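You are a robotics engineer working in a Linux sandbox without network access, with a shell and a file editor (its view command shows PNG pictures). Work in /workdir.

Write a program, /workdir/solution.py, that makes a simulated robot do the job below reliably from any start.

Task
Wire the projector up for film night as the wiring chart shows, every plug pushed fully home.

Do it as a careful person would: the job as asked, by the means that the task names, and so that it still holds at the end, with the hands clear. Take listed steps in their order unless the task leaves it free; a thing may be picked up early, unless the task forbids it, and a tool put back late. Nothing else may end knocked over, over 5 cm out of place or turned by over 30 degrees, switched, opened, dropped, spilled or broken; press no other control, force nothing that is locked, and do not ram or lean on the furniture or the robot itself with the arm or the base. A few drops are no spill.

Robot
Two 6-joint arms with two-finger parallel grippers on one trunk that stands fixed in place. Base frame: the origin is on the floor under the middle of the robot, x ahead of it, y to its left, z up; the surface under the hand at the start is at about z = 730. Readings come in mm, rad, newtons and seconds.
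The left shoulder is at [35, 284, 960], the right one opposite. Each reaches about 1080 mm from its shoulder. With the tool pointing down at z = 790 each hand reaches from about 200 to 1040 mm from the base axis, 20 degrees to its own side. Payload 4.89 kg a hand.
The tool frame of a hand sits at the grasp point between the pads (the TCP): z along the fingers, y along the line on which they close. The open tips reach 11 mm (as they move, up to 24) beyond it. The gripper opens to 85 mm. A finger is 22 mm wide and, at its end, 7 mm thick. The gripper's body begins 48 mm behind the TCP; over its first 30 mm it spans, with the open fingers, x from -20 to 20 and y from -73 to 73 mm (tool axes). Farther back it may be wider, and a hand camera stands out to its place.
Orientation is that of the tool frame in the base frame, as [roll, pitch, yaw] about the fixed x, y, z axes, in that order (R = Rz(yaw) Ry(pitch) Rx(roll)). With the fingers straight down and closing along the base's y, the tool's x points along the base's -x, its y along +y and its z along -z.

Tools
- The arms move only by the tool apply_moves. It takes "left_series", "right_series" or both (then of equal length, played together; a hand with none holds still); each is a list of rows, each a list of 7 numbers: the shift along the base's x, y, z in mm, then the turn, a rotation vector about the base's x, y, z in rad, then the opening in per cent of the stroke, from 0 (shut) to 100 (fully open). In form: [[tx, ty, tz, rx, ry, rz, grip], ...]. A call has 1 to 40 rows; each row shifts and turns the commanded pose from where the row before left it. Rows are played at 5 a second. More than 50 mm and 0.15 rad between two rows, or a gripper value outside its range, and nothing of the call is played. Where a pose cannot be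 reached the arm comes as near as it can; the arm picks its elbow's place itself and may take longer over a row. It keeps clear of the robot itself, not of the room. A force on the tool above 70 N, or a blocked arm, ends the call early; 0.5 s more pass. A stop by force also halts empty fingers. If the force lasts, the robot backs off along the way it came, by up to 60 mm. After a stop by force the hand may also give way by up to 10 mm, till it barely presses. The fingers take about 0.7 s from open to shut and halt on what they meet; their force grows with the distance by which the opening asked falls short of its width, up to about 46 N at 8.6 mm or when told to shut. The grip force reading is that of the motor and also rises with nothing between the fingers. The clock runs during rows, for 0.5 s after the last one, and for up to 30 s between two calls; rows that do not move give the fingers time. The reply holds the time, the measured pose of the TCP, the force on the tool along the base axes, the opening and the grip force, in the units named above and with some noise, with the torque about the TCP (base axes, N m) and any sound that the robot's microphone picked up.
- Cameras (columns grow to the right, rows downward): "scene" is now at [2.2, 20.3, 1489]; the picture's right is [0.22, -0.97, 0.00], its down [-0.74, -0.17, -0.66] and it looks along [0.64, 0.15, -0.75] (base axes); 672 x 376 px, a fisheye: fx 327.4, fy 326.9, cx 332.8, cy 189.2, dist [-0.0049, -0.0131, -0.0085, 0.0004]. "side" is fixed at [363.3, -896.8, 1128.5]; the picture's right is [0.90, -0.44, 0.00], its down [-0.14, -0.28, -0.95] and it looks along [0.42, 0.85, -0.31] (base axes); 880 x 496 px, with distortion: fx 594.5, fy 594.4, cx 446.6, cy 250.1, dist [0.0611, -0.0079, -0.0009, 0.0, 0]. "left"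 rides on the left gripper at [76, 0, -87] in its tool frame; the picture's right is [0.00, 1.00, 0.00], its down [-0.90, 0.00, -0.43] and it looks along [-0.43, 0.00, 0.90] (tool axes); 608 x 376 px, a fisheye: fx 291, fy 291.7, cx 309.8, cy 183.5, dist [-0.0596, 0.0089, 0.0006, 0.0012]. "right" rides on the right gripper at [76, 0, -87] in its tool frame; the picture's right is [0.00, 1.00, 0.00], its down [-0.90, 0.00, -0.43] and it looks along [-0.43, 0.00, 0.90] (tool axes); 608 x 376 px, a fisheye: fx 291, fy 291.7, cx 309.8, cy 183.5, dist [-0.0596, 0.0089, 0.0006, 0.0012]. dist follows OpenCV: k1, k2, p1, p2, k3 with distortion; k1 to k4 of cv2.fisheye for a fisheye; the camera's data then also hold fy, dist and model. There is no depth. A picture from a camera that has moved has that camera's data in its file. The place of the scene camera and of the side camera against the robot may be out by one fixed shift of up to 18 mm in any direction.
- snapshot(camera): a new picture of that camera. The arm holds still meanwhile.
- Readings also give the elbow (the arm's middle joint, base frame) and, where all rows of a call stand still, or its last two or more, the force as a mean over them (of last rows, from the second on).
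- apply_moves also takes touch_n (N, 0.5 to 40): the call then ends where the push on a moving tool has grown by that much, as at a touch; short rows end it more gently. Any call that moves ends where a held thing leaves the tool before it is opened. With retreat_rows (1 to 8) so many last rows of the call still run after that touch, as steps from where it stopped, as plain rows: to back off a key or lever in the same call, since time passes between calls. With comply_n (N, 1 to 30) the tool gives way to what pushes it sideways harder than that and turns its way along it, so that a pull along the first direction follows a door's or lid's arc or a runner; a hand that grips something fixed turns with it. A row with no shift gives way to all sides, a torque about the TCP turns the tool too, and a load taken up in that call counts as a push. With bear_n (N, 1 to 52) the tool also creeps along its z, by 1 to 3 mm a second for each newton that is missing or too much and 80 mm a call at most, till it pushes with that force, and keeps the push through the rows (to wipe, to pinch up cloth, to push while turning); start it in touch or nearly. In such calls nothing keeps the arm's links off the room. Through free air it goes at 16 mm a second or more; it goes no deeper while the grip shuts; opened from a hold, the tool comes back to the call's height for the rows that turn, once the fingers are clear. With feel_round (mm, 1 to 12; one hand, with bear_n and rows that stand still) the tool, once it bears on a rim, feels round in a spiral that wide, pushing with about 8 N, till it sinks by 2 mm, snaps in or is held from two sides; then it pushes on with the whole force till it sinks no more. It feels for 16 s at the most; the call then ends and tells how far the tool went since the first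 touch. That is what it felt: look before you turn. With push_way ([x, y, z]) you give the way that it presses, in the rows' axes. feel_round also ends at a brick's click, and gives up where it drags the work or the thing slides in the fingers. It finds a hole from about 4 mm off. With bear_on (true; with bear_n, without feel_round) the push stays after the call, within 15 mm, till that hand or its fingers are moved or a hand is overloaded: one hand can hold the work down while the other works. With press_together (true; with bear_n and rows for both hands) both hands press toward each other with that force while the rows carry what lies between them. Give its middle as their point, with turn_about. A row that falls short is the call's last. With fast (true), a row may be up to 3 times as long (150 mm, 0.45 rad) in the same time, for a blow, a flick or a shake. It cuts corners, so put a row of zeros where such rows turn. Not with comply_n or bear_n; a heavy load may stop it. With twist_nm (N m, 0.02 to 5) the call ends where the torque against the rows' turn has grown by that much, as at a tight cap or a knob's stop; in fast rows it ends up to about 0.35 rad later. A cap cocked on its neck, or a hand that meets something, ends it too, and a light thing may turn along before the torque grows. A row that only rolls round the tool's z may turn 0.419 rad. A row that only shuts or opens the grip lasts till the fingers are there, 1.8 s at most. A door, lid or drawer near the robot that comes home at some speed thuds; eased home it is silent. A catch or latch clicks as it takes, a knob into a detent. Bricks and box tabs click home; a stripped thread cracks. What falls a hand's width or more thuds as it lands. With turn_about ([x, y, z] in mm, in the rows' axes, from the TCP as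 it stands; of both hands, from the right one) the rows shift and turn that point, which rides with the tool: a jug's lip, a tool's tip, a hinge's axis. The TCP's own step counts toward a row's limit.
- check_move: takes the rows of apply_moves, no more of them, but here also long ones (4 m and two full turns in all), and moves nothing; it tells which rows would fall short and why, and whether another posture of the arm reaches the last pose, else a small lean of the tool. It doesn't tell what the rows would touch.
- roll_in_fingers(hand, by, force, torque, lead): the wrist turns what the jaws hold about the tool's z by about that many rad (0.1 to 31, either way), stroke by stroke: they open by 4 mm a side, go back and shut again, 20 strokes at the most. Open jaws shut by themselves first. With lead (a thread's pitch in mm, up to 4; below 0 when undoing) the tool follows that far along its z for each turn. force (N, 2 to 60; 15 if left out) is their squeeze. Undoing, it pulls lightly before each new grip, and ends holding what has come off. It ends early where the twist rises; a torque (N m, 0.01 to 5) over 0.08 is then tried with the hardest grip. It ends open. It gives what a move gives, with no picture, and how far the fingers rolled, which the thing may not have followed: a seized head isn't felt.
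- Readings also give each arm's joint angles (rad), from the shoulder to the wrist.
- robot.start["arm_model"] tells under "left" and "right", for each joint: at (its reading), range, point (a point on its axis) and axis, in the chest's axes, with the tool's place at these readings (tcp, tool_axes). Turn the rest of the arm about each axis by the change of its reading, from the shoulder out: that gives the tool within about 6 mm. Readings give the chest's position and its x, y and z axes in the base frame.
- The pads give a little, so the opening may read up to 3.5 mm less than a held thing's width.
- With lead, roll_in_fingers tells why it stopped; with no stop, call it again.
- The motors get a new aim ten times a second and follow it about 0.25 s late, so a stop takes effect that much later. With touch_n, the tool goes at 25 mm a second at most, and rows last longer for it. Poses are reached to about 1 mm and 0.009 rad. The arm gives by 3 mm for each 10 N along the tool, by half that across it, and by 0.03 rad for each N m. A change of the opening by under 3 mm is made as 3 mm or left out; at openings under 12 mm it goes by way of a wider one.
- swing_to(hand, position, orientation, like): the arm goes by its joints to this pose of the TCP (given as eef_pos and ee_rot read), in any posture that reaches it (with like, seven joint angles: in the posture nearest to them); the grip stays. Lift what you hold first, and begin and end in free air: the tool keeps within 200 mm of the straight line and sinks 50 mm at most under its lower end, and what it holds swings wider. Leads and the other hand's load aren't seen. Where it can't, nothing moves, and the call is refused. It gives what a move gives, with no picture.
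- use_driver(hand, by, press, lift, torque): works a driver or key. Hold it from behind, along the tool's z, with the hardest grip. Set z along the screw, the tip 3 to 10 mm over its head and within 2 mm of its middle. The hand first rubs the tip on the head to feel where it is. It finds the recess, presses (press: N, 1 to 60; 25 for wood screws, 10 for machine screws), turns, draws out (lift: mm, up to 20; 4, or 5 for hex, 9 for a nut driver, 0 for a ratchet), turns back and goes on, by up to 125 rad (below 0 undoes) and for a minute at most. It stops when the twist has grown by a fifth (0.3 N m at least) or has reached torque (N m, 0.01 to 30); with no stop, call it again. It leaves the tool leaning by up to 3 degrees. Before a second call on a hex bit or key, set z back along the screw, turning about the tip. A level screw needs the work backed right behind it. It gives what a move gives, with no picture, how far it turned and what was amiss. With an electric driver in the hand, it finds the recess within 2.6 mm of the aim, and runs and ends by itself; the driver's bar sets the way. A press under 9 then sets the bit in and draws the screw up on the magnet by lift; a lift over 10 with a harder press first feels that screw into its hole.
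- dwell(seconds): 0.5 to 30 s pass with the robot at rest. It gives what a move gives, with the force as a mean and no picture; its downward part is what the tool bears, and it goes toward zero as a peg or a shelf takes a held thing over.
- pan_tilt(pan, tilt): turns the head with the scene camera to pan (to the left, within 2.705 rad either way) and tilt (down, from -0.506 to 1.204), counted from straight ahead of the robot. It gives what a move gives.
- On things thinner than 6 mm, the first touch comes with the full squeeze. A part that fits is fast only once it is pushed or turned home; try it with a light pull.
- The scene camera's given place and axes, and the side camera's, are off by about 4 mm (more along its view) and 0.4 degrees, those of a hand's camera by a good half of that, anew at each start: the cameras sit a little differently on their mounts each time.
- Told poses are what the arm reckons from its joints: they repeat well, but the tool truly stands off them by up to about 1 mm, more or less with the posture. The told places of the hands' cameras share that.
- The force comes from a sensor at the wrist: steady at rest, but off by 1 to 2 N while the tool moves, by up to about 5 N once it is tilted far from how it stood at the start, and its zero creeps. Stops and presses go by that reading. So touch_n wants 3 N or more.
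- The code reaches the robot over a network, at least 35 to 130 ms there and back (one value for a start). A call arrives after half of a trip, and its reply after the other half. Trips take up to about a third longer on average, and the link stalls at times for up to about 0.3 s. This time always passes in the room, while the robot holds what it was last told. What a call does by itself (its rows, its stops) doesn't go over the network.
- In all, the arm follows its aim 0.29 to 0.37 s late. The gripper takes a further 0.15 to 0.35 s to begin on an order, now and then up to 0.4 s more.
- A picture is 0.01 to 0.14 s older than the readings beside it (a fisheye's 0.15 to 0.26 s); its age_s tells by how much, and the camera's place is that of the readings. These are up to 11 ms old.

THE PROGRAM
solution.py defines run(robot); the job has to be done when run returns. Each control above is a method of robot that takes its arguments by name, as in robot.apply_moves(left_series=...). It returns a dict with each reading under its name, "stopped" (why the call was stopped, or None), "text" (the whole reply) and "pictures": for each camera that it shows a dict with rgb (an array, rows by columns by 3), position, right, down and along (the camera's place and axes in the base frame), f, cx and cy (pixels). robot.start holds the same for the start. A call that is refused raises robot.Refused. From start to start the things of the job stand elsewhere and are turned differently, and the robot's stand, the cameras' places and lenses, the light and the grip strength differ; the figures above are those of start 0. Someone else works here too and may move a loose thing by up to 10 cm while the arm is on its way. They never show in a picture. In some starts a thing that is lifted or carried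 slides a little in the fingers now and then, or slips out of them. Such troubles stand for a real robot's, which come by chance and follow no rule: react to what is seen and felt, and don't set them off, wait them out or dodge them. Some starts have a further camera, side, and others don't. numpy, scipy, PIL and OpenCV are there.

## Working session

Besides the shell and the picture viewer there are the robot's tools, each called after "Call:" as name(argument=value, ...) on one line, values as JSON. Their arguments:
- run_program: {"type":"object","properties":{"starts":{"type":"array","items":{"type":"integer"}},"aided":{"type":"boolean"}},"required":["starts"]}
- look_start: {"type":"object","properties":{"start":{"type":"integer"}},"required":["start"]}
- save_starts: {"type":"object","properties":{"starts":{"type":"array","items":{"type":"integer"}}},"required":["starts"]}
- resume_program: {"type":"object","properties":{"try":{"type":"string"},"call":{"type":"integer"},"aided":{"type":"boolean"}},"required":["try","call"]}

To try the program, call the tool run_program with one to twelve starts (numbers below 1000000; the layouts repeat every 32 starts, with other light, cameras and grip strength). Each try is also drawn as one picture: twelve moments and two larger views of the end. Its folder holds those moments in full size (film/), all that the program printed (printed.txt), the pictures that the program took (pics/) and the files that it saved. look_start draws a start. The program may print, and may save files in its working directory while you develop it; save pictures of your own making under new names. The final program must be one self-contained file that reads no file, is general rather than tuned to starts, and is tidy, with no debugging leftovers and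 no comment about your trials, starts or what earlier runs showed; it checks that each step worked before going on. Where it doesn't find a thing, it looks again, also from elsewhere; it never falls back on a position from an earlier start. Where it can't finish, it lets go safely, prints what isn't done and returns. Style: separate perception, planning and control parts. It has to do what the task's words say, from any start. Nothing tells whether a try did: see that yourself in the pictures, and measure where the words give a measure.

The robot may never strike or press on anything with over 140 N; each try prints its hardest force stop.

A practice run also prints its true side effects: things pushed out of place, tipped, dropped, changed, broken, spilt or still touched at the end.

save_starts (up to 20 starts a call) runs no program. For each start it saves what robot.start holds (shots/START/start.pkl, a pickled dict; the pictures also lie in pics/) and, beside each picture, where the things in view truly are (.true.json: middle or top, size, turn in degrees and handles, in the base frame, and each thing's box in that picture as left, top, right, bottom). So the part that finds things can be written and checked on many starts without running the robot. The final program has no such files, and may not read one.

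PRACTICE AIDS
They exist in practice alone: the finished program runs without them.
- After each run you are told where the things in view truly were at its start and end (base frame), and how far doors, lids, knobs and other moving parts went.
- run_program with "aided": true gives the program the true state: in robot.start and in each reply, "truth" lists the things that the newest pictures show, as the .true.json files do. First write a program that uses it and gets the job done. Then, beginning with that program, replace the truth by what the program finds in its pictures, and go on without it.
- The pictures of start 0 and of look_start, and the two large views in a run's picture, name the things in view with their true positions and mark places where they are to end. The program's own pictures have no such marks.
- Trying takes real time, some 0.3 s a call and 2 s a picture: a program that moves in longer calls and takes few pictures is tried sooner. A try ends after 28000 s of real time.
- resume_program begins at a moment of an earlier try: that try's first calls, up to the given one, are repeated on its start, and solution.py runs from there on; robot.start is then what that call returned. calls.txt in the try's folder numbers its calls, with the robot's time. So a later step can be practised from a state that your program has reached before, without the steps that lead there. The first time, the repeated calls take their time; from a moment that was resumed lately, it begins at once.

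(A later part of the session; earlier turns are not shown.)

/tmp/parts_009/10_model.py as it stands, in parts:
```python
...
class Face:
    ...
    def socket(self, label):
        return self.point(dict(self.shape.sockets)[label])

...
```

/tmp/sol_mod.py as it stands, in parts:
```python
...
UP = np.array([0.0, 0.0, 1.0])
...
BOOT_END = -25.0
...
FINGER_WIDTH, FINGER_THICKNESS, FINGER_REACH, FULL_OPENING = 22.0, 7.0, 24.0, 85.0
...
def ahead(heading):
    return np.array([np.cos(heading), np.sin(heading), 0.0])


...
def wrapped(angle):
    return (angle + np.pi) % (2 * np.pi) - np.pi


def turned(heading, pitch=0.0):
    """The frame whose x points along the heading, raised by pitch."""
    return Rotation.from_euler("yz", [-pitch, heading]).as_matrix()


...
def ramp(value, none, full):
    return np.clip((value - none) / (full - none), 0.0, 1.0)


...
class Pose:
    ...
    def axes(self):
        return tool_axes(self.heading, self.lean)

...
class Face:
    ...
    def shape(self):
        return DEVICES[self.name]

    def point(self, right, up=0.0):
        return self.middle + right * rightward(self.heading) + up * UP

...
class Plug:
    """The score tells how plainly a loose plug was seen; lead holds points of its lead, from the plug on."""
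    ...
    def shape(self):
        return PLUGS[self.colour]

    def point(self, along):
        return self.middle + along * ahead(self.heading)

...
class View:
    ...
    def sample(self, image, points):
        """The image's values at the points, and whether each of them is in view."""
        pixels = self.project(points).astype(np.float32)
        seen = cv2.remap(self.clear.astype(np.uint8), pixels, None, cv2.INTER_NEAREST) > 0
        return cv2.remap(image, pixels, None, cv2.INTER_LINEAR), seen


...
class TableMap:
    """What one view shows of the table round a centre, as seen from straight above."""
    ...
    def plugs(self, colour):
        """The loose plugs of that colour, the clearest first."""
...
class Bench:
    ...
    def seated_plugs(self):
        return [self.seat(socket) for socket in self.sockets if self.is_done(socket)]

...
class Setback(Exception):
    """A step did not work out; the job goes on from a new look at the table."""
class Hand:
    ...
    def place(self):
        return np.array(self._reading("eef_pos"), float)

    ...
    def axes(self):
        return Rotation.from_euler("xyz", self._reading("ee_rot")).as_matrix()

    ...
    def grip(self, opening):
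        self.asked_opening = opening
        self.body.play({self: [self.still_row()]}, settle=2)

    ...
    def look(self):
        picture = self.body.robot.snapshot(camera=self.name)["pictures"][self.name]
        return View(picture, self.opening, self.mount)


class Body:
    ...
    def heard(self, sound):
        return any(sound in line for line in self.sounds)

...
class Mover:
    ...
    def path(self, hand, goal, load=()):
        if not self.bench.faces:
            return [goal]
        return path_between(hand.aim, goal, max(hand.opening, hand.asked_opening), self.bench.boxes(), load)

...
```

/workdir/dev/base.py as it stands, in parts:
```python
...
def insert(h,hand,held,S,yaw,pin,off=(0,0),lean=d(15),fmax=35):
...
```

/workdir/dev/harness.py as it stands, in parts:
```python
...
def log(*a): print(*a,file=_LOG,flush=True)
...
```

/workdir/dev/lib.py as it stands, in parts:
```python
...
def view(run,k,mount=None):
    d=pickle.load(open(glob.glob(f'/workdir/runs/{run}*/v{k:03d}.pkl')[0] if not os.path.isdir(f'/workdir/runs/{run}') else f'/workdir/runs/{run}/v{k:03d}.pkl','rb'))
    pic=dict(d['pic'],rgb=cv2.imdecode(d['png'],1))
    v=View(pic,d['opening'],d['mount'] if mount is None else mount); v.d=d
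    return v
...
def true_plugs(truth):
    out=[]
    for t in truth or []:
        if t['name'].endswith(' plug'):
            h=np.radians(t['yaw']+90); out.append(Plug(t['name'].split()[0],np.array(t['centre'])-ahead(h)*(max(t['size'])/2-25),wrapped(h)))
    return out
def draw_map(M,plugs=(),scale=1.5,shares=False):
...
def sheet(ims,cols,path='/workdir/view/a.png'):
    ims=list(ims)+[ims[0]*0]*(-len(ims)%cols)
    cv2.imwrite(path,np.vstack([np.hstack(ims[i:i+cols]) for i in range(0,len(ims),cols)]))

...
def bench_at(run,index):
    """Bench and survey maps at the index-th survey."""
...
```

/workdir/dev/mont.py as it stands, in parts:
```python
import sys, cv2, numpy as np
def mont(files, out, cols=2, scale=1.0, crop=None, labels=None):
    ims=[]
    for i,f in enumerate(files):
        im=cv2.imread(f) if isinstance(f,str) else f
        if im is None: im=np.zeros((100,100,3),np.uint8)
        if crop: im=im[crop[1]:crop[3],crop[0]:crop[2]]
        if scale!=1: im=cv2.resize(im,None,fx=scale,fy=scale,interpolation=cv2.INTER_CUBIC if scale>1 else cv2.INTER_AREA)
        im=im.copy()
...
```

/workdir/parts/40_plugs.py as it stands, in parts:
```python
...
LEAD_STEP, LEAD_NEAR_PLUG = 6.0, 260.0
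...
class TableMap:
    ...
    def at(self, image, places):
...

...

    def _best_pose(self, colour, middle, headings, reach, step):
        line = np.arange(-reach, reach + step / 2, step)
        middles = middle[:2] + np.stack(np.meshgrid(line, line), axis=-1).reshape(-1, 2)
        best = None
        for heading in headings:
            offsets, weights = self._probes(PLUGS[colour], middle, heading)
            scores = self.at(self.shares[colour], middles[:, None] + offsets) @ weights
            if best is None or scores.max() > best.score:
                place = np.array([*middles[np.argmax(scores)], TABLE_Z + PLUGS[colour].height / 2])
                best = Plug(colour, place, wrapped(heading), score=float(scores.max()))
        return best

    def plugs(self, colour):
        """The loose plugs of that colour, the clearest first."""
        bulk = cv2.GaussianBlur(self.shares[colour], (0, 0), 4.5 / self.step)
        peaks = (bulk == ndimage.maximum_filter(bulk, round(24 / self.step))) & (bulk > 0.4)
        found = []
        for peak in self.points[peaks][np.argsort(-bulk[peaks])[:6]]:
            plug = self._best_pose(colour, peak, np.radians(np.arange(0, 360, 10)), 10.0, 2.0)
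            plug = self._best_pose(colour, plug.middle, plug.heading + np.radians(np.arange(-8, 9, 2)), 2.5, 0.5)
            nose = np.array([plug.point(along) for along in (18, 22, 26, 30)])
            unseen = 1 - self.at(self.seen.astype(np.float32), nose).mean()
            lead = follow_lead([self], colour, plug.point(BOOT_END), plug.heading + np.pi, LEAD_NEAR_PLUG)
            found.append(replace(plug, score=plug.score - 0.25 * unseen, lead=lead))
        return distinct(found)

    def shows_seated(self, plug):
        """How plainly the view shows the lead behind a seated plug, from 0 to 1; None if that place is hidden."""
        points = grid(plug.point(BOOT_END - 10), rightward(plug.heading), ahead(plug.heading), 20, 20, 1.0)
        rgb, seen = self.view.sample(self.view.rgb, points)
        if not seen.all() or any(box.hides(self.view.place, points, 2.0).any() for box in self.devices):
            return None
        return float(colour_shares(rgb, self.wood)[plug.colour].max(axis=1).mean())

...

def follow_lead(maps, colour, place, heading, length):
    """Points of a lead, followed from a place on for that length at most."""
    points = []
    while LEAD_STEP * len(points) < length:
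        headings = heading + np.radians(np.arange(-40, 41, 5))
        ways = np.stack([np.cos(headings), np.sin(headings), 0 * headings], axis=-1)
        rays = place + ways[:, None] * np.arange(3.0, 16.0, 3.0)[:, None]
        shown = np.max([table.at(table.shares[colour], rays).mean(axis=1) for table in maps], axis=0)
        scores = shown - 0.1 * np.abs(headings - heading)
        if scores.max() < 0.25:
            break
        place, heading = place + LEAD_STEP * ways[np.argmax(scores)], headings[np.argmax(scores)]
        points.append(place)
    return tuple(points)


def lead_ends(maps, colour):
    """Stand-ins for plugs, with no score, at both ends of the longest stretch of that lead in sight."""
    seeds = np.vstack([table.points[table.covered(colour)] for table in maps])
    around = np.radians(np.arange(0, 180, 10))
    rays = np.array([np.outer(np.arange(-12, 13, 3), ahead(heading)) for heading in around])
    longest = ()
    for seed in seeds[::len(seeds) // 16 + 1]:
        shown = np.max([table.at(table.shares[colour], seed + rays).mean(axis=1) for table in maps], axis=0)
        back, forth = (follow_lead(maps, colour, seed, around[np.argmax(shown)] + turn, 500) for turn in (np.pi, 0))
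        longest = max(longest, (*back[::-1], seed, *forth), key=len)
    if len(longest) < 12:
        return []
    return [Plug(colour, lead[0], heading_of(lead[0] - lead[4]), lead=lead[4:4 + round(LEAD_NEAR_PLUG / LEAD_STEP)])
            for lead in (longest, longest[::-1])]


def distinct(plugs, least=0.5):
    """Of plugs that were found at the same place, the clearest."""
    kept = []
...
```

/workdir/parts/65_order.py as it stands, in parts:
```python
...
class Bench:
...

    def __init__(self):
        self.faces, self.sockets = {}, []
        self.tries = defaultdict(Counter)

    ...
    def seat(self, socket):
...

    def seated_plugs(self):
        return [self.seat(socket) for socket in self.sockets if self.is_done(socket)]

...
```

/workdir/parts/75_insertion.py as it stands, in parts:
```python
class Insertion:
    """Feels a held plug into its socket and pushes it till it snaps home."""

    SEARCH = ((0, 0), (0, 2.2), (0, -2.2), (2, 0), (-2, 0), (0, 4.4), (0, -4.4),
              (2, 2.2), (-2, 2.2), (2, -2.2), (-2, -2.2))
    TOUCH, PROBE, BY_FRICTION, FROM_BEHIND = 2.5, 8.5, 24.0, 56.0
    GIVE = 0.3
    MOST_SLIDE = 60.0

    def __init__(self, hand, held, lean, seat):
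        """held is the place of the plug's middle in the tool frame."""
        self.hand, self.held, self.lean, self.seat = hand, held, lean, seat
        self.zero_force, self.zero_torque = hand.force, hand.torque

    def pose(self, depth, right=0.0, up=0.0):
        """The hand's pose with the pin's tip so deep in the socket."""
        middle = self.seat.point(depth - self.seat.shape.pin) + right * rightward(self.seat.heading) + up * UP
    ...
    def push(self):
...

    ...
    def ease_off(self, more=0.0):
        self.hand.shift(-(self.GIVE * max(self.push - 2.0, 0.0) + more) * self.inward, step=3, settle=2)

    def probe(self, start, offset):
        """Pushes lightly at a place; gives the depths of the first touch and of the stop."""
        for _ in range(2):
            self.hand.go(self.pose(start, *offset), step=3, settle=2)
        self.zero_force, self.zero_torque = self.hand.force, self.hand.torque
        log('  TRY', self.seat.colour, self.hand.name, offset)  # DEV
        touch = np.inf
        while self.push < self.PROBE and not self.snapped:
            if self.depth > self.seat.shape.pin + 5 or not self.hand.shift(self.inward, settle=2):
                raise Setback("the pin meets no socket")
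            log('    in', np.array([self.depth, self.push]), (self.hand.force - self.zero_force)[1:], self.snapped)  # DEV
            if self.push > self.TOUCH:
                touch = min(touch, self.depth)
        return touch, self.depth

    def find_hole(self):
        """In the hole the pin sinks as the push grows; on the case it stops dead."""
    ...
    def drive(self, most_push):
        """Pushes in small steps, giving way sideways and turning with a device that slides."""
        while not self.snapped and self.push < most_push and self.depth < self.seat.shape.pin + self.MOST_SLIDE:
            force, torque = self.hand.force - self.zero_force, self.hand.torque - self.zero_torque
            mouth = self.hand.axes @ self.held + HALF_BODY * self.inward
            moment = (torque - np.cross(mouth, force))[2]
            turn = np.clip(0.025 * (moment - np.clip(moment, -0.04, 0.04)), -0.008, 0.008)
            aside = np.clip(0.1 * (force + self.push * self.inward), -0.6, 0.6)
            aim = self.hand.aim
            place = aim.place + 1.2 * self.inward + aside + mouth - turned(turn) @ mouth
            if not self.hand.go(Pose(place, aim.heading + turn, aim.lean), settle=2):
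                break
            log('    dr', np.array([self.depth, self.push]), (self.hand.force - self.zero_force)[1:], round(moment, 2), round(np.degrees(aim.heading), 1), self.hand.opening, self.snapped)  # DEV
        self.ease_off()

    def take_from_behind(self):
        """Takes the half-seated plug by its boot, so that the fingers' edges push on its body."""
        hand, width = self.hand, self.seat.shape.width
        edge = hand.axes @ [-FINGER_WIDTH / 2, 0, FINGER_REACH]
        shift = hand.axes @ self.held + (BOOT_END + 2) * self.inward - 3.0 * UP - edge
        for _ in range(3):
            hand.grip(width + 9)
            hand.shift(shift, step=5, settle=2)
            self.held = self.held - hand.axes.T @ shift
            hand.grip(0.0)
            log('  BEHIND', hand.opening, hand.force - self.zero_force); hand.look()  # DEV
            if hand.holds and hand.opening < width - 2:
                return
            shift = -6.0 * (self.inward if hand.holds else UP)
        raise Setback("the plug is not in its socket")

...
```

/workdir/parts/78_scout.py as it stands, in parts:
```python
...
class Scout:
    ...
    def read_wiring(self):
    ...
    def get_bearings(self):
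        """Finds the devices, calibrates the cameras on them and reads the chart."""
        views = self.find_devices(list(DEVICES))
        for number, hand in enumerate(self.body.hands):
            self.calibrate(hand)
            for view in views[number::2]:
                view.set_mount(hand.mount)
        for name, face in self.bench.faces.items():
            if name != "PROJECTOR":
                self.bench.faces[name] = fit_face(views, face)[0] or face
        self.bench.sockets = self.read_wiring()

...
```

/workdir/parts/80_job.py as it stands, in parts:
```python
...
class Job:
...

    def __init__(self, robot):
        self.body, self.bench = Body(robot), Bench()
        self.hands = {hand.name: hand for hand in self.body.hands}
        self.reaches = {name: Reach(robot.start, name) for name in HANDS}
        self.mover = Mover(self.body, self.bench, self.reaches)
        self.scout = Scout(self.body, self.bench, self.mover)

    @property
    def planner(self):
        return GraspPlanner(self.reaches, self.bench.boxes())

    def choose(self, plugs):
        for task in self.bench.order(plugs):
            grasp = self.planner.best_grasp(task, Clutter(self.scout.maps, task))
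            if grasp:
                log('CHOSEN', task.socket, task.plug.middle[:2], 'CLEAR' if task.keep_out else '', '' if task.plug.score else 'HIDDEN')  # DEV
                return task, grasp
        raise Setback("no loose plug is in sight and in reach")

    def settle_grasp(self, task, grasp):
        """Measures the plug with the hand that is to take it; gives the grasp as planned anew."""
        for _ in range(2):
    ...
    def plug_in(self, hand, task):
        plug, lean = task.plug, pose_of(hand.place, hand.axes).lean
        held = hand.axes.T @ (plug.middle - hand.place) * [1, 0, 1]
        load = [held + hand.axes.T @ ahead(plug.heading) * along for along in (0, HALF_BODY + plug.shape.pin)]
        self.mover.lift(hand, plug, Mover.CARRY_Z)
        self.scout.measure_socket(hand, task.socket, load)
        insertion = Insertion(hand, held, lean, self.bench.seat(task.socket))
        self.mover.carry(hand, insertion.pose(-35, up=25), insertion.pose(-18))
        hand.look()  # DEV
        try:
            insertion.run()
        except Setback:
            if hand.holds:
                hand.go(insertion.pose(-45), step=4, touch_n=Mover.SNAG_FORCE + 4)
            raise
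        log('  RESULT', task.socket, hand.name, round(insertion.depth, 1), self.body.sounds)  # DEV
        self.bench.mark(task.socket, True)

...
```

View /workdir/view/a.png

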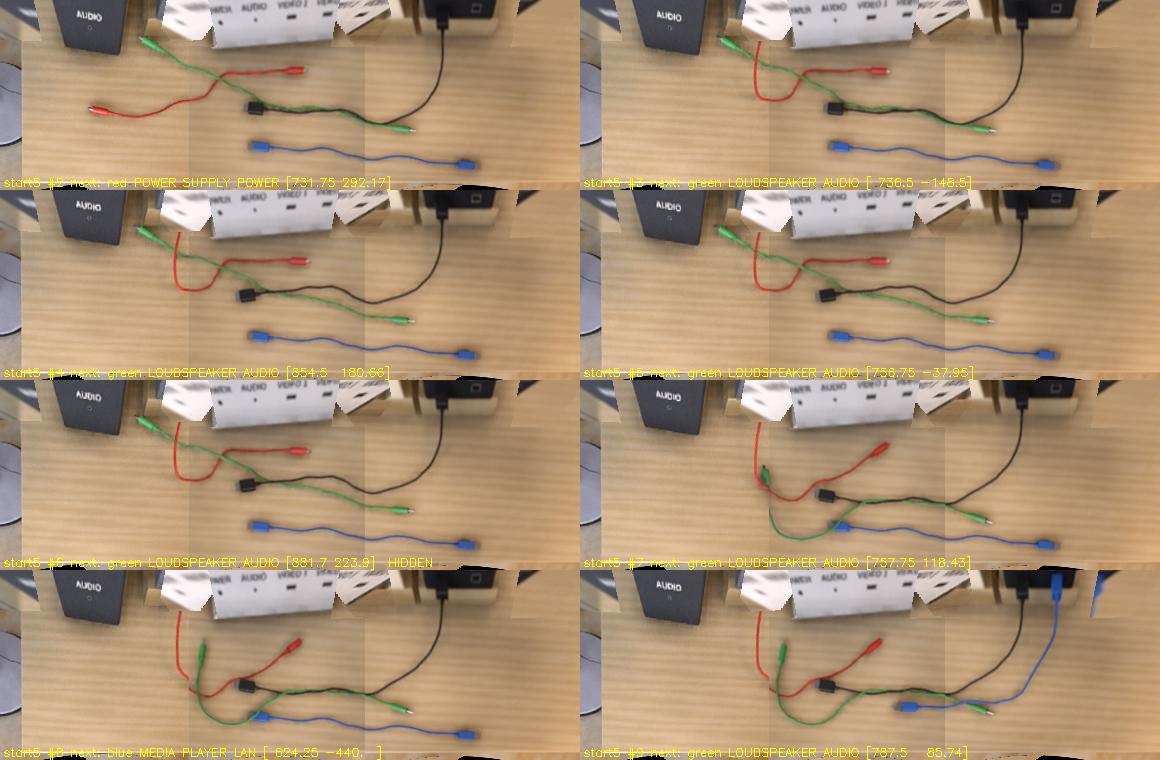

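```bash
cd /workdir; cat > /tmp/t34.py <<'E'
import re,sys,numpy as np
for run in sys.argv[1:]:
    out=[]
    for l in open(run+'/log.txt'):
        if l.startswith('CHOSEN'): col=l.split()[1]
        if l.startswith('  close [(array'):
            l=re.sub(r'np.float(32|64)|array','',l)
            a,_,b=l.partition("[('TRUE'")
            A=[float(x) for x in re.findall(r'-?\d+\.?\d*',a)]; B=[float(x) for x in re.findall(r'-?\d+\.?\d*',b)]
            if B:
                h=np.radians(A[2]); d=np.array(A[:2])-B[:2]
                out.append(f"{col[:3]} {A[3]:.2f} {d@[np.cos(h),np.sin(h)]:+.0f}{d@[-np.sin(h),np.cos(h)]:+.1f} {(A[2]-B[3]+90)%180-90:+.0f}")
            else: out.append(f"{col[:3]} {A[3]:.2f} FALSE")
    print(run[5:],' | '.join(out))
E
python /tmp/t34.py runs/011_*
```

```text
011_start1 red 0.96 -0+1.0 +1 | bla 0.84 -1+0.8 +1 | blu 0.99 +1+0.3 -2 | gre 0.91 -1+1.0 +1 | red 0.98 +1-0.2 +1 | red 1.00 +1-1.3 +4 | gre 0.74 -2-0.9 +2 | blu 0.96 -0-0.4 -1 | bla 0.90 -1+0.2 +0 | bla 0.89 -1+0.9 +1 | gre 0.80 +0-0.3 -2 | bla 0.82 +1-1.9 -2 | bla 0.87 -0-1.9 -4
011_start13 bla 0.82 -1+1.3 +1 | red 0.97 +0+1.3 +2 | bla 0.85 +2+1.2 +2 | red 0.97 +0+1.2 +0 | blu 1.00 +0+0.6 +0 | gre 0.98 -3+1.1 +1 | red 1.00 -1-1.8 +0 | blu 0.98 +1-1.3 -2 | red 1.00 -0-0.9 +0 | blu 1.00 +0-0.0 +1 | bla 0.77 -5-3.3 -4 | gre 0.97 -4-0.7 +1 | bla 0.88 +0-1.1 -1
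011_start2 bla 0.87 +0+1.1 +2 | blu 1.00 +0+0.1 +1 | gre 0.86 +0-0.7 +1 | red 1.00 -0-0.7 +2 | gre 0.76 +1+0.3 +1 | red 1.00 +1+0.7 +1 | gre 0.92 +1-1.2 +0 | blu 0.99 -1-0.6 -1 | bla 0.87 +0-1.8 -3 | gre 0.97 -0-0.6 +0
011_start21 red 0.99 -0+0.4 +2 | bla 0.87 +1+1.4 +2 | blu 1.00 -0+0.5 +0 | red 0.90 +0+1.4 +1 | gre 0.87 -1+1.2 +1 | red 1.00 +1-0.5 -2 | gre 0.97 +3+0.7 +5 | gre 0.83 +1+0.1 -2 | blu 0.93 +0-0.2 -2 | blu 1.00 +0-0.9 -1 | bla 0.89 +1-2.2 -1
011_start5 red 1.00 +1+1.0 +0 | bla 0.87 +2+2.3 +2 | red 0.94 +0+1.7 +2 | gre 0.63 FALSE | gre 0.64 +0+1.8 +2 | gre 0.00 -46+6.7 +6 | gre 0.99 -4+1.4 -1 | blu 1.00 +1+0.2 -1 | gre 1.00 -5+1.0 +0 | red 1.00 -0-0.0 +1 | blu 0.99 -1-1.1 +1 | blu 1.00 +0-0.1 +0 | bla 0.77 +1-3.1 +2 | gre 0.88 -3+0.6 +10 | gre 0.90 -4-0.2 +0 | bla 0.85 -2-2.1 -1
011_start6 bla 0.86 +1+1.4 +2 | red 1.00 +0+0.9 +0 | blu 1.00 -0+0.7 +1 | gre 0.88 -0+0.6 +2 | red 1.00 -0-0.5 +1 | red 1.00 +2-0.5 +0 | blu 0.94 +0+0.1 -1 | blu 0.99 +0+0.2 +0 | bla 0.79 -1-2.4 -6 | bla 0.86 +0-2.3 -5 | gre 0.96 -0-0.8 +0
```

```bash
cd /workdir; sed -n '70,100p' dev/lib.py; cat > /tmp/t35.py <<'E'
import sys,time; sys.path.insert(0,'/workdir/dev')
from lib import *
import sol_mod; sol_mod.log=lambda *a:None
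def closes(run):
    out=[];n=-1
    for l in open(f'/workdir/runs/{run}/log.txt'):
        if l.startswith('#') and ' snap ' in l: k=int(l.split()[-1])
        elif l.startswith('VIEWS'): n+=1
        elif l.startswith('CHOSEN'): col=l.split()[1]
        elif l.startswith('  close [(array'):
            m=re.search(r'array\(\[([^\]]*)',l); out.append((n,k,col,[float(x) for x in m[1].split(',')]))
    return out
if __name__=='__main__':
  for run in sys.argv[1:]:
    out=[]
    for n,k,col,xy in closes(run):
        if col!='black': continue
        b,_,_=bench_at(run,n); v=view(run,k)
        M=TableMap(v,list(b.faces.values()),b.seated_plugs(),np.array(xy),80,0.8)
        T=min([p for p in true_plugs(v.d['truth']) if p.colour==col],key=lambda p:np.linalg.norm(p.middle[:2]-xy))
        P=min(M.plugs(col),key=lambda p:np.linalg.norm(p.middle-T.middle)); d=(P.middle-T.middle)@turned(T.heading)
        out.append(f'{P.score:.2f} {d[0]:+.1f} {d[1]:+.1f} {np.degrees(wrapped(P.heading-T.heading)):+.0f}')
    print(run,' | '.join(out))
E
python /tmp/t35.py $(ls runs | grep 011)
```

```text
    b=Bench(); b.sockets=WIRING; n=-1; ks=[]; dev=None
    for l in open(f'/workdir/runs/{run}/log.txt'):
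        if l.startswith('FOUND'):
            for m in re.finditer(r"name='([A-Z ]+)', middle=array\(\[([^\]]*)\]\), heading=(?:np.float64\()?([-0-9.e]*)",l):
                b.faces[m[1]]=Face(m[1],np.array([float(x) for x in m[2].split(',')]),float(m[3]),taken=b.faces[m[1]].taken if m[1] in b.faces else frozenset())
        elif l.startswith('  RESULT'): b.mark(next(s for s in WIRING if str(s) in l),True)
        elif l.startswith('#') and ' snap ' in l: ks.append(int(l.split()[-1]))
        elif l.startswith('VIEWS'):
            n+=1
            if n==index: break
    V=[view(run,k) for k in ks[-3:]]
    for name in ('PROJECTOR','LOUDSPEAKER'):
        for _ in range(2): b.faces[name]=fit_face(V,b.faces[name])[0] or b.faces[name]
    maps=[TableMap(v,list(b.faces.values()),b.seated_plugs(),np.array([780.,v.place[1]]),310,1.25) for v in V]
    return b,maps,ks[-1]
def draw_plan(maps,task,clutter,grasp,rest=None,half=150,scale=1.5,text=''):
    c=task.plug.middle; M=min(maps,key=lambda m:abs(m.view.place[1]-c[1]))
    pts=grid(np.array([c[0],c[1],MAP_Z]),np.array([0,-1.,0]),np.array([-1.,0,0]),2*half,1.4*half,1/scale)
    im=bgr(M.view.sample(M.view.rgb,pts)[0]).copy()
    px=lambda p:(int(round((c[1]-p[1]+half)*scale)),int(round((c[0]-p[0]+0.7*half)*scale)))
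    for P,col in((clutter.anything,(255,255,255)),(clutter.plugs,(0,255,255)),(clutter.arches,(255,0,255))):
        for p in P.places[::2]:
            x,y=px(p)
            if 0<=x<im.shape[1] and 0<=y<im.shape[0]: im[y,x]=col
    for q in task.plug.lead[::2]: cv2.circle(im,px(q),1,(255,255,0),-1)
    for pose,col in((grasp and grasp.pose,(0,0,255)),(rest,(0,160,0))):
        if pose:
            for s in(-1,1):
                q=[pose.place+pose.axes@[x,s*(grasp.opening/2+y),24] for x,y in((-11,0),(11,0),(11,7),(-11,7))]
                cv2.polylines(im,[np.array([px(p) for p in q])],True,col,1)
    cv2.putText(im,text,(3,12),0,0.42,(0,0,0),1); return im
011_start1 0.84 -0.8 +0.6 +1 | 0.90 -1.7 +0.2 +0 | 0.90 -1.6 +0.5 +1 | 0.83 +0.8 -2.0 -2 | 0.88 +0.2 -2.2 -4
011_start13 0.82 -0.4 +1.4 +1 | 0.85 +1.6 +1.5 +2 | 0.78 -5.0 -2.9 -4 | 0.88 +0.2 -1.1 -1
011_start2 0.86 +0.2 +1.0 +2 | 0.87 +0.4 -1.4 -1
011_start21 0.87 +1.6 +1.4 +2 | 0.89 +0.9 -2.2 -1
011_start5 0.87 +1.6 +2.4 +2 | 0.78 +1.2 -3.0 +2 | 0.85 -1.7 -2.3 -1
011_start6 0.87 -0.9 +1.7 +2 | 0.80 -1.9 -1.8 -4 | 0.85 +0.1 -2.4 -5
```

```bash
cd /workdir; cat > /tmp/t36.py <<'E'
import sys; sys.path.insert(0,'/tmp')
from t35 import *
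res={}
for run in sys.argv[1:]:
    for n,k,col,xy in closes(run):
        if col!='black': continue
        b,maps,_=bench_at(run,n); v=view(run,k)
        T=min([p for p in true_plugs(v.d['truth']) if p.colour==col],key=lambda p:np.linalg.norm(p.middle[:2]-xy))
        vs=min(maps,key=lambda m:abs(m.view.place[1]-xy[1])).view
        for kind,vv,step in(('close',v,0.8),('survey',vs,1.25)):
            M=TableMap(vv,list(b.faces.values()),b.seated_plugs(),np.array(xy),80,step); S=M.shares['black'].copy()
            rgb=vv.sample(vv.rgb,M.points)[0]; t=(rgb/M.wood).max(-1)
            for name,sh in(('old',S),('lw',S*(1-0.6*M.like_wood)),('sq',S*ramp(t,0.65,0.3)),('sq2',S*ramp(t,0.6,0.35)),('sq3',S*ramp(t,0.7,0.25))):
                M.shares['black']=sh.astype(np.float32)
                P=min(M.plugs(col) or [Plug('black',np.zeros(3),0)],key=lambda p:np.linalg.norm(p.middle-T.middle)); d=(P.middle-T.middle)@turned(T.heading)
                res.setdefault((kind,name),[]).append((P.score,d[0],d[1],np.degrees(wrapped(P.heading-T.heading))))
for k,v in sorted(res.items()):
    v=np.array(v); ok=v[:,0]>0; print(k,ok.mean(),'score',v[ok,0].min().round(2),v[ok,0].mean().round(2),'rms',np.sqrt((v[ok,1:]**2).mean(0)),'max',abs(v[ok,1:]).max(0))
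E
python /tmp/t36.py $(ls runs | grep 011)
```

```text
('close', 'lw') 1.0 score 0.68 0.82 rms [0.86 1.11 1.72] max [1.76 2.75 4.  ]
('close', 'old') 1.0 score 0.78 0.85 rms [1.62 1.84 2.38] max [5.   2.96 5.  ]
('close', 'sq') 1.0 score 0.63 0.72 rms [2.65 1.49 2.1 ] max [5.92 3.4  4.  ]
('close', 'sq2') 1.0 score 0.7 0.78 rms [2.09 1.5  1.95] max [6.02 3.22 3.  ]
('close', 'sq3') 1.0 score 0.59 0.68 rms [2.42 1.58 2.29] max [6.4  3.12 4.  ]
('survey', 'lw') 0.9473684210526315 score 0.56 0.71 rms [2.48 1.63 2.54] max [8.01 3.19 4.  ]
('survey', 'old') 1.0 score 0.54 0.84 rms [0.66 0.67 1.59] max [1.7  1.95 4.  ]
('survey', 'sq') 0.9473684210526315 score 0.51 0.7 rms [0.96 1.43 2.49] max [2.87 2.65 4.  ]
('survey', 'sq2') 0.9473684210526315 score 0.56 0.75 rms [1.03 1.5  2.62] max [3.12 2.4  4.  ]
('survey', 'sq3') 0.8421052631578947 score 0.55 0.68 rms [0.69 1.38 2.49] max [2.22 2.65 4.  ]
```

```bash
cd /workdir; cat > /tmp/t36.py <<'E'
import sys; sys.path.insert(0,'/tmp')
from t35 import *
res={}
for run in sys.argv[1:]:
    for n,k,col,xy in closes(run):
        b,maps,_=bench_at(run,n); v=view(run,k)
        T=[p for p in true_plugs(v.d['truth']) if p.colour==col and np.linalg.norm(p.middle[:2]-xy)<12]
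        if not T: continue
        T=T[0]
        M=TableMap(v,list(b.faces.values()),b.seated_plugs(),np.array(xy),80,0.8); S=M.shares[col].copy()
        bl=lambda a,s: cv2.GaussianBlur(a.astype(np.float32),(0,0),s/0.8)
        lw=S*(1-0.6*M.like_wood*(col=='black'))
        for name,sh in(('old',S),('b1',bl(S,1.0)),('b1.5',bl(S,1.5)),('lw1',bl(lw,1.0)),('lw1.5',bl(lw,1.5))):
            if name[0]=='l' and col!='black': continue
            M.shares[col]=sh.astype(np.float32)
            P=min(M.plugs(col) or [Plug('black',np.zeros(3),0)],key=lambda p:np.linalg.norm(p.middle-T.middle)); d=(P.middle-T.middle)@turned(T.heading)
            res.setdefault((col,name),[]).append((P.score,d[0],d[1],(np.degrees(P.heading-T.heading)+90)%180-90))
for k,v in sorted(res.items()):
    v=np.array(v); ok=v[:,0]>0; print(k,ok.mean().round(2),'score',v[ok,0].min().round(2),v[ok,0].mean().round(2),'rms',np.sqrt((v[ok,1:]**2).mean(0)),'max',abs(v[ok,1:]).max(0))
E
python /tmp/t36.py $(ls runs | grep 011)
```

```text
('black', 'b1') 1.0 score 0.7 0.78 rms [1.34 1.78 2.87] max [4.18 2.96 5.  ]
('black', 'b1.5') 1.0 score 0.65 0.72 rms [1.05 1.62 2.71] max [2.25 2.55 5.  ]
('black', 'lw1') 1.0 score 0.6 0.74 rms [0.67 1.17 1.78] max [1.59 2.75 4.  ]
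('black', 'lw1.5') 1.0 score 0.56 0.68 rms [0.8  0.99 1.84] max [1.67 2.25 4.  ]
('black', 'old') 1.0 score 0.78 0.85 rms [1.62 1.84 2.38] max [5.   2.96 5.  ]
('blue', 'b1') 1.0 score 0.84 0.9 rms [0.46 0.51 0.75] max [1.28 1.12 1.  ]
('blue', 'b1.5') 1.0 score 0.75 0.8 rms [0.51 0.54 0.9 ] max [1.28 1.14 2.  ]
('blue', 'old') 1.0 score 0.94 0.99 rms [0.72 0.61 1.03] max [1.68 1.35 2.  ]
('green', 'b1') 1.0 score 0.65 0.78 rms [2.24 0.91 2.55] max [4.82 1.62 8.  ]
('green', 'b1.5') 1.0 score 0.56 0.67 rms [2.17 0.87 2.83] max [ 4.62  1.48 10.  ]
('green', 'old') 1.0 score 0.73 0.89 rms [2.35 0.8  2.83] max [ 4.91  1.62 10.  ]
('red', 'b1') 1.0 score 0.8 0.88 rms [0.88 0.85 1.37] max [1.91 1.82 4.  ]
('red', 'b1.5') 1.0 score 0.69 0.76 rms [0.98 0.79 1.2 ] max [1.91 1.82 4.  ]
('red', 'old') 1.0 score 0.9 0.98 rms [0.89 1.   1.45] max [1.6  1.78 4.  ]
```

```bash
cd /workdir; python - <<'E'
p='parts/40_plugs.py'; s=open(p).read()
s=s.replace('''    def _best_pose(self, colour, middle, headings, reach, step):''','''    def _best_pose(self, colour, share, middle, headings, reach, step):''')
s=s.replace('''            scores = self.at(self.shares[colour], middles[:, None] + offsets) @ weights''','''            scores = self.at(share, middles[:, None] + offsets) @ weights''')
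old=s[s.index('        bulk = cv2.GaussianBlur(self.shares'):s.index('    def shows_seated')]
new='''        share = self.shares[colour]
        without_shadows = share * (1 - 0.6 * self.like_wood) if colour == "black" and self.step < 1 else share
        bulk = cv2.GaussianBlur(share, (0, 0), 4.5 / self.step)
        peaks = (bulk == ndimage.maximum_filter(bulk, round(24 / self.step))) & (bulk > 0.4)
        found = []
        for peak in self.points[peaks][np.argsort(-bulk[peaks])[:6]]:
            rough = self._best_pose(colour, share, peak, np.radians(np.arange(0, 360, 10)), 10.0, 2.0)
            headings = rough.heading + np.radians(np.arange(-10, 11, 2))
            plug = self._best_pose(colour, without_shadows, rough.middle, headings, 4.0, 0.5)
            nose = np.array([plug.point(along) for along in (18, 22, 26, 30)])
            unseen = 1 - self.at(self.seen.astype(np.float32), nose).mean()
            lead = follow_lead([self], colour, plug.point(BOOT_END), plug.heading + np.pi, LEAD_NEAR_PLUG)
            found.append(replace(plug, score=max(plug.score, rough.score) - 0.25 * unseen, lead=lead))
        return distinct(found)

'''
s=s.replace(old,new)
old=s[s.index('def follow_lead'):s.index('def lead_ends')]
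new='''def follow_lead(maps, colour, place, heading, length):
    """Points of a lead, followed from a place on for that length at most, also past what hides a bit of it."""
    def best_way(widest_turn, gap):
        headings = heading + np.radians(np.arange(-widest_turn, widest_turn + 1, 5))
        ways = np.stack([np.cos(headings), np.sin(headings), 0 * headings], axis=-1)
        rays = place + ways[:, None] * (gap + np.arange(3.0, 16.0, 3.0))[:, None]
        shown = np.max([table.at(table.shares[colour], rays).mean(axis=1) for table in maps], axis=0)
        scores = shown - 0.1 * np.abs(headings - heading)
        return headings[np.argmax(scores)] if scores.max() > 0.25 + gap / 100 else None

    points = []
    while LEAD_STEP * len(points) < length:
        ways = (best_way(widest_turn, gap) for widest_turn, gap in ((40, 0), (20, 15), (15, 30)))
        heading = next((way for way in ways if way is not None), None)
        if heading is None:
            break
        place = place + LEAD_STEP * ahead(heading)
        points.append(place)
    return tuple(points)


'''
s=s.replace(old,new); open(p,'w').write(s)
p='parts/75_insertion.py'; s=open(p).read()
s=s.replace('np.cross(mouth, force))[2]','np.cross(mouth / 1000, force))[2]').replace("round(moment, 2), round(np","round(moment, 3), torque, round(np")
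open(p,'w').write(s)
E
python /tmp/t35.py $(ls runs | grep 011); cat > /tmp/t37.py <<'E'
import sys; sys.path.insert(0,'/tmp')
from t35 import *
ims=[]
for a in sys.argv[1:]:
    run,_,sel=a.partition(':'); C=closes(run)
    for i in map(int,sel.split(',')):
        n,k,col,xy=[c for c in C if c[0]==i][0]
        b,_,_=bench_at(run,i); v=view(run,k)
        M=TableMap(v,list(b.faces.values()),b.seated_plugs(),np.array(xy),240,0.8)
        im=draw_map(M,M.plugs(col),0.75); o=np.zeros((400,450,3),np.uint8); o[:im.shape[0],:im.shape[1]]=im[:400,:450]; ims.append(o)
sheet(ims,3)
E
python /tmp/t37.py 011_start5:4,7,13 011_start1:9,11 011_start2:6
```

```text
011_start1 0.80 +0.7 -1.7 -3 | 0.88 -1.3 -0.1 +0 | 0.87 -1.0 +0.7 +1 | 0.76 -0.7 -2.0 -4 | 0.83 +0.1 -1.7 -4
011_start13 0.84 +0.7 -0.8 -1 | 0.89 +0.7 -0.3 +0 | 0.77 -1.2 +0.3 +2 | 0.82 -0.3 -1.3 -1
011_start2 0.88 +1.2 -0.9 +0 | 0.86 -1.4 +0.8 +1
011_start21 0.88 +1.6 -0.2 +0 | 0.89 -1.1 -0.2 +1
011_start5 0.86 +0.6 +0.4 +0 | 0.75 +0.7 -3.0 +0 | 0.79 -0.2 +0.1 +1
011_start6 0.83 +1.2 -0.7 -2 | 0.81 -1.7 +1.2 +2 | 0.83 -0.8 +0.9 -1
```

View /workdir/view/a.png

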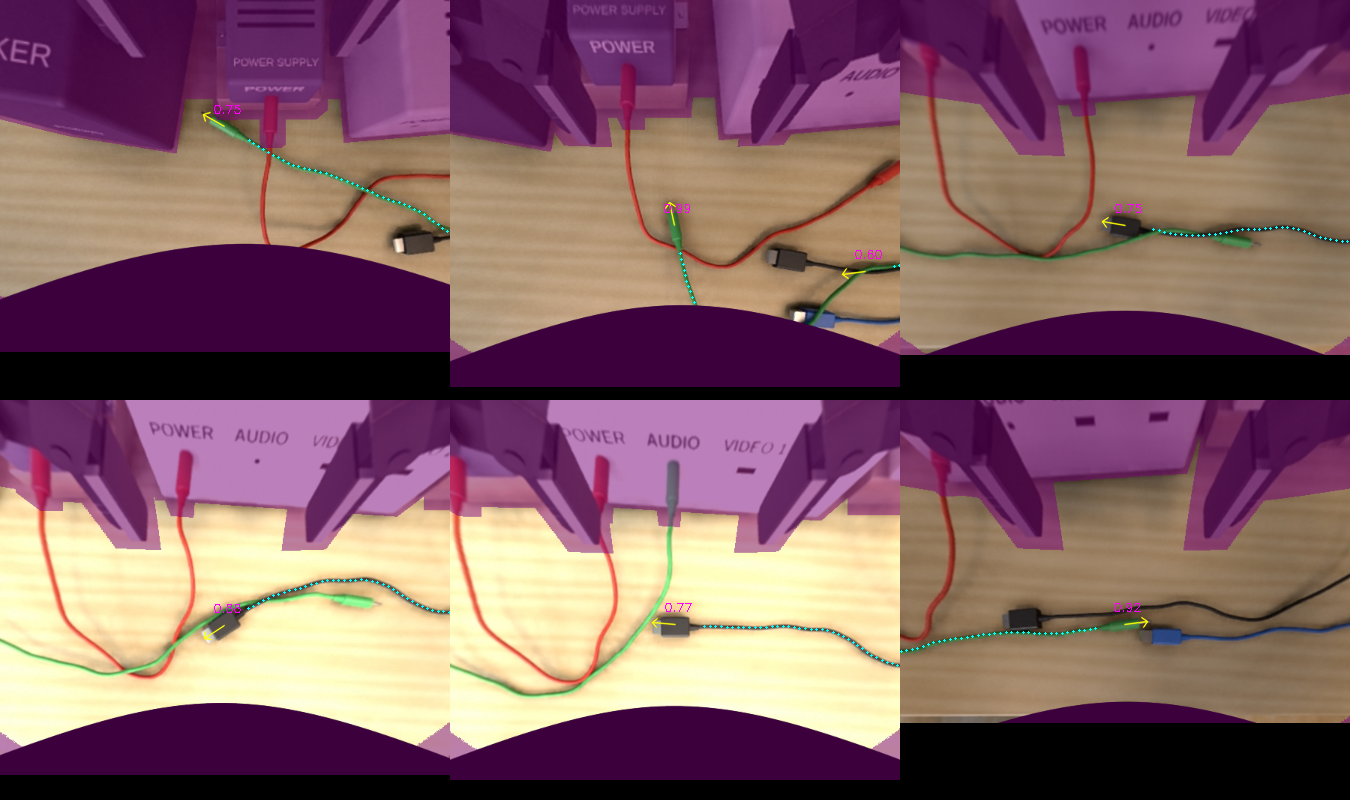

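```bash
cd /workdir; python - <<'E'
p='parts/75_insertion.py'; s=open(p).read()
s=s.replace('''    MOST_SLIDE = 60.0
''','''    MOST_SLIDE, DRAW_BACK = 60.0, 14.0
''')
s=s.replace('''    @property
    def inward(self):''','''    @property
    def slide(self):
        """How far the device has given way to the push."""
        return self.depth - self.seat.shape.pin

    @property
    def inward(self):''')
s=s.replace('''        self.hand.shift(-(self.GIVE * max(self.push - 2.0, 0.0) + more) * self.inward, step=3, settle=2)''',
'''        strain = self.push - np.clip(self.push, -2.0, 2.0)
        self.hand.shift(-(self.GIVE * strain + more) * self.inward, step=3, settle=2)''')
s=s.replace("if self.depth > self.seat.shape.pin + 5 or not","if self.slide > 5 or not")
s=s.replace("self.depth < self.seat.shape.pin + self.MOST_SLIDE","self.slide < self.MOST_SLIDE")
old=s[s.index('    def take_from_behind'):]
new='''    def shift_grip(self, shift):
        """Moves the fingers along a plug that its socket holds; tells whether they are on its body then."""
        hand, width = self.hand, self.seat.shape.width
        hand.grip(width + 9)
        hand.shift(shift, step=5, settle=2)
        self.held = self.held - hand.axes.T @ shift
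        hand.grip(0.0)
        log('  BEHIND', hand.opening, hand.force - self.zero_force); hand.look()  # DEV
        return hand.opening > width - 2

    def take_from_behind(self):
        """Takes the half-seated plug by its boot, so that the fingers' edges push on its body."""
        hand = self.hand
        edge = hand.axes @ [-FINGER_WIDTH / 2, 0, FINGER_REACH]
        shift = hand.axes @ self.held + (BOOT_END + 2) * self.inward - 3.0 * UP - edge
        for _ in range(3):
            if not self.shift_grip(shift) and hand.holds:
                return
            shift = -6.0 * (self.inward if hand.holds else UP)
        raise Setback("the plug is not in its socket")

    def push_home(self):
        self.drive(self.BY_FRICTION)
        if not self.snapped:
            self.take_from_behind()
            self.drive(self.FROM_BEHIND)
        if not self.snapped:
            raise Setback("the plug does not snap home")

    def draw_back(self):
        """Draws the device a little way back by the plug's body, and pushes the plug in again if it comes loose."""
        if self.hand.opening < self.seat.shape.width - 2 and not self.shift_grip(20.0 * self.inward + 3.0 * UP):
            return
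        goal, body = self.slide - self.DRAW_BACK, self.hand.body
        while self.slide > goal and self.push > -self.BY_FRICTION and not body.heard("pop"):
            if not self.hand.shift(-2.0 * self.inward, settle=2):
                break
            log('    back', np.array([self.depth, self.push]), self.hand.opening, body.sounds)  # DEV
        self.ease_off()
        if body.heard("pop"):
            body.sounds.clear()
            self.push_home()

    def run(self, leeway):
        """leeway is how far the device may slide."""
        self.hand.body.sounds.clear()
        self.find_hole()
        self.push_home()
        if self.slide > max(leeway, self.DRAW_BACK):
            self.draw_back()
'''
s=s.replace(old,new); open(p,'w').write(s)
p='parts/65_order.py'; s=open(p).read()
s=s.replace('''    def __init__(self):
        self.faces, self.sockets = {}, []
''','''    TOLERABLE_SHIFT = 40.0

    def __init__(self):
        self.faces, self.first_faces, self.sockets = {}, {}, []
''')
s=s.replace('''    def seated_plugs(self):''','''    def leeway(self, device):
        """How much farther a device may slide from where it stood."""
        return self.TOLERABLE_SHIFT - np.linalg.norm(self.faces[device].middle - self.first_faces[device].middle)

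    def seated_plugs(self):''')
open(p,'w').write(s)
p='parts/78_scout.py'; s=open(p).read()
s=s.replace('''        self.bench.sockets = self.read_wiring()''','''        self.bench.first_faces = dict(self.bench.faces)
        self.bench.sockets = self.read_wiring()''')
open(p,'w').write(s)
p='parts/80_job.py'; s=open(p).read()
s=s.replace("insertion.run()","insertion.run(self.bench.leeway(task.socket.device))")
open(p,'w').write(s)
E
echo 'Bench.TOLERABLE_SHIFT = 10.0' > /tmp/extra.py; dev/build.sh /tmp/extra.py
```

```text
1910 solution.py
```

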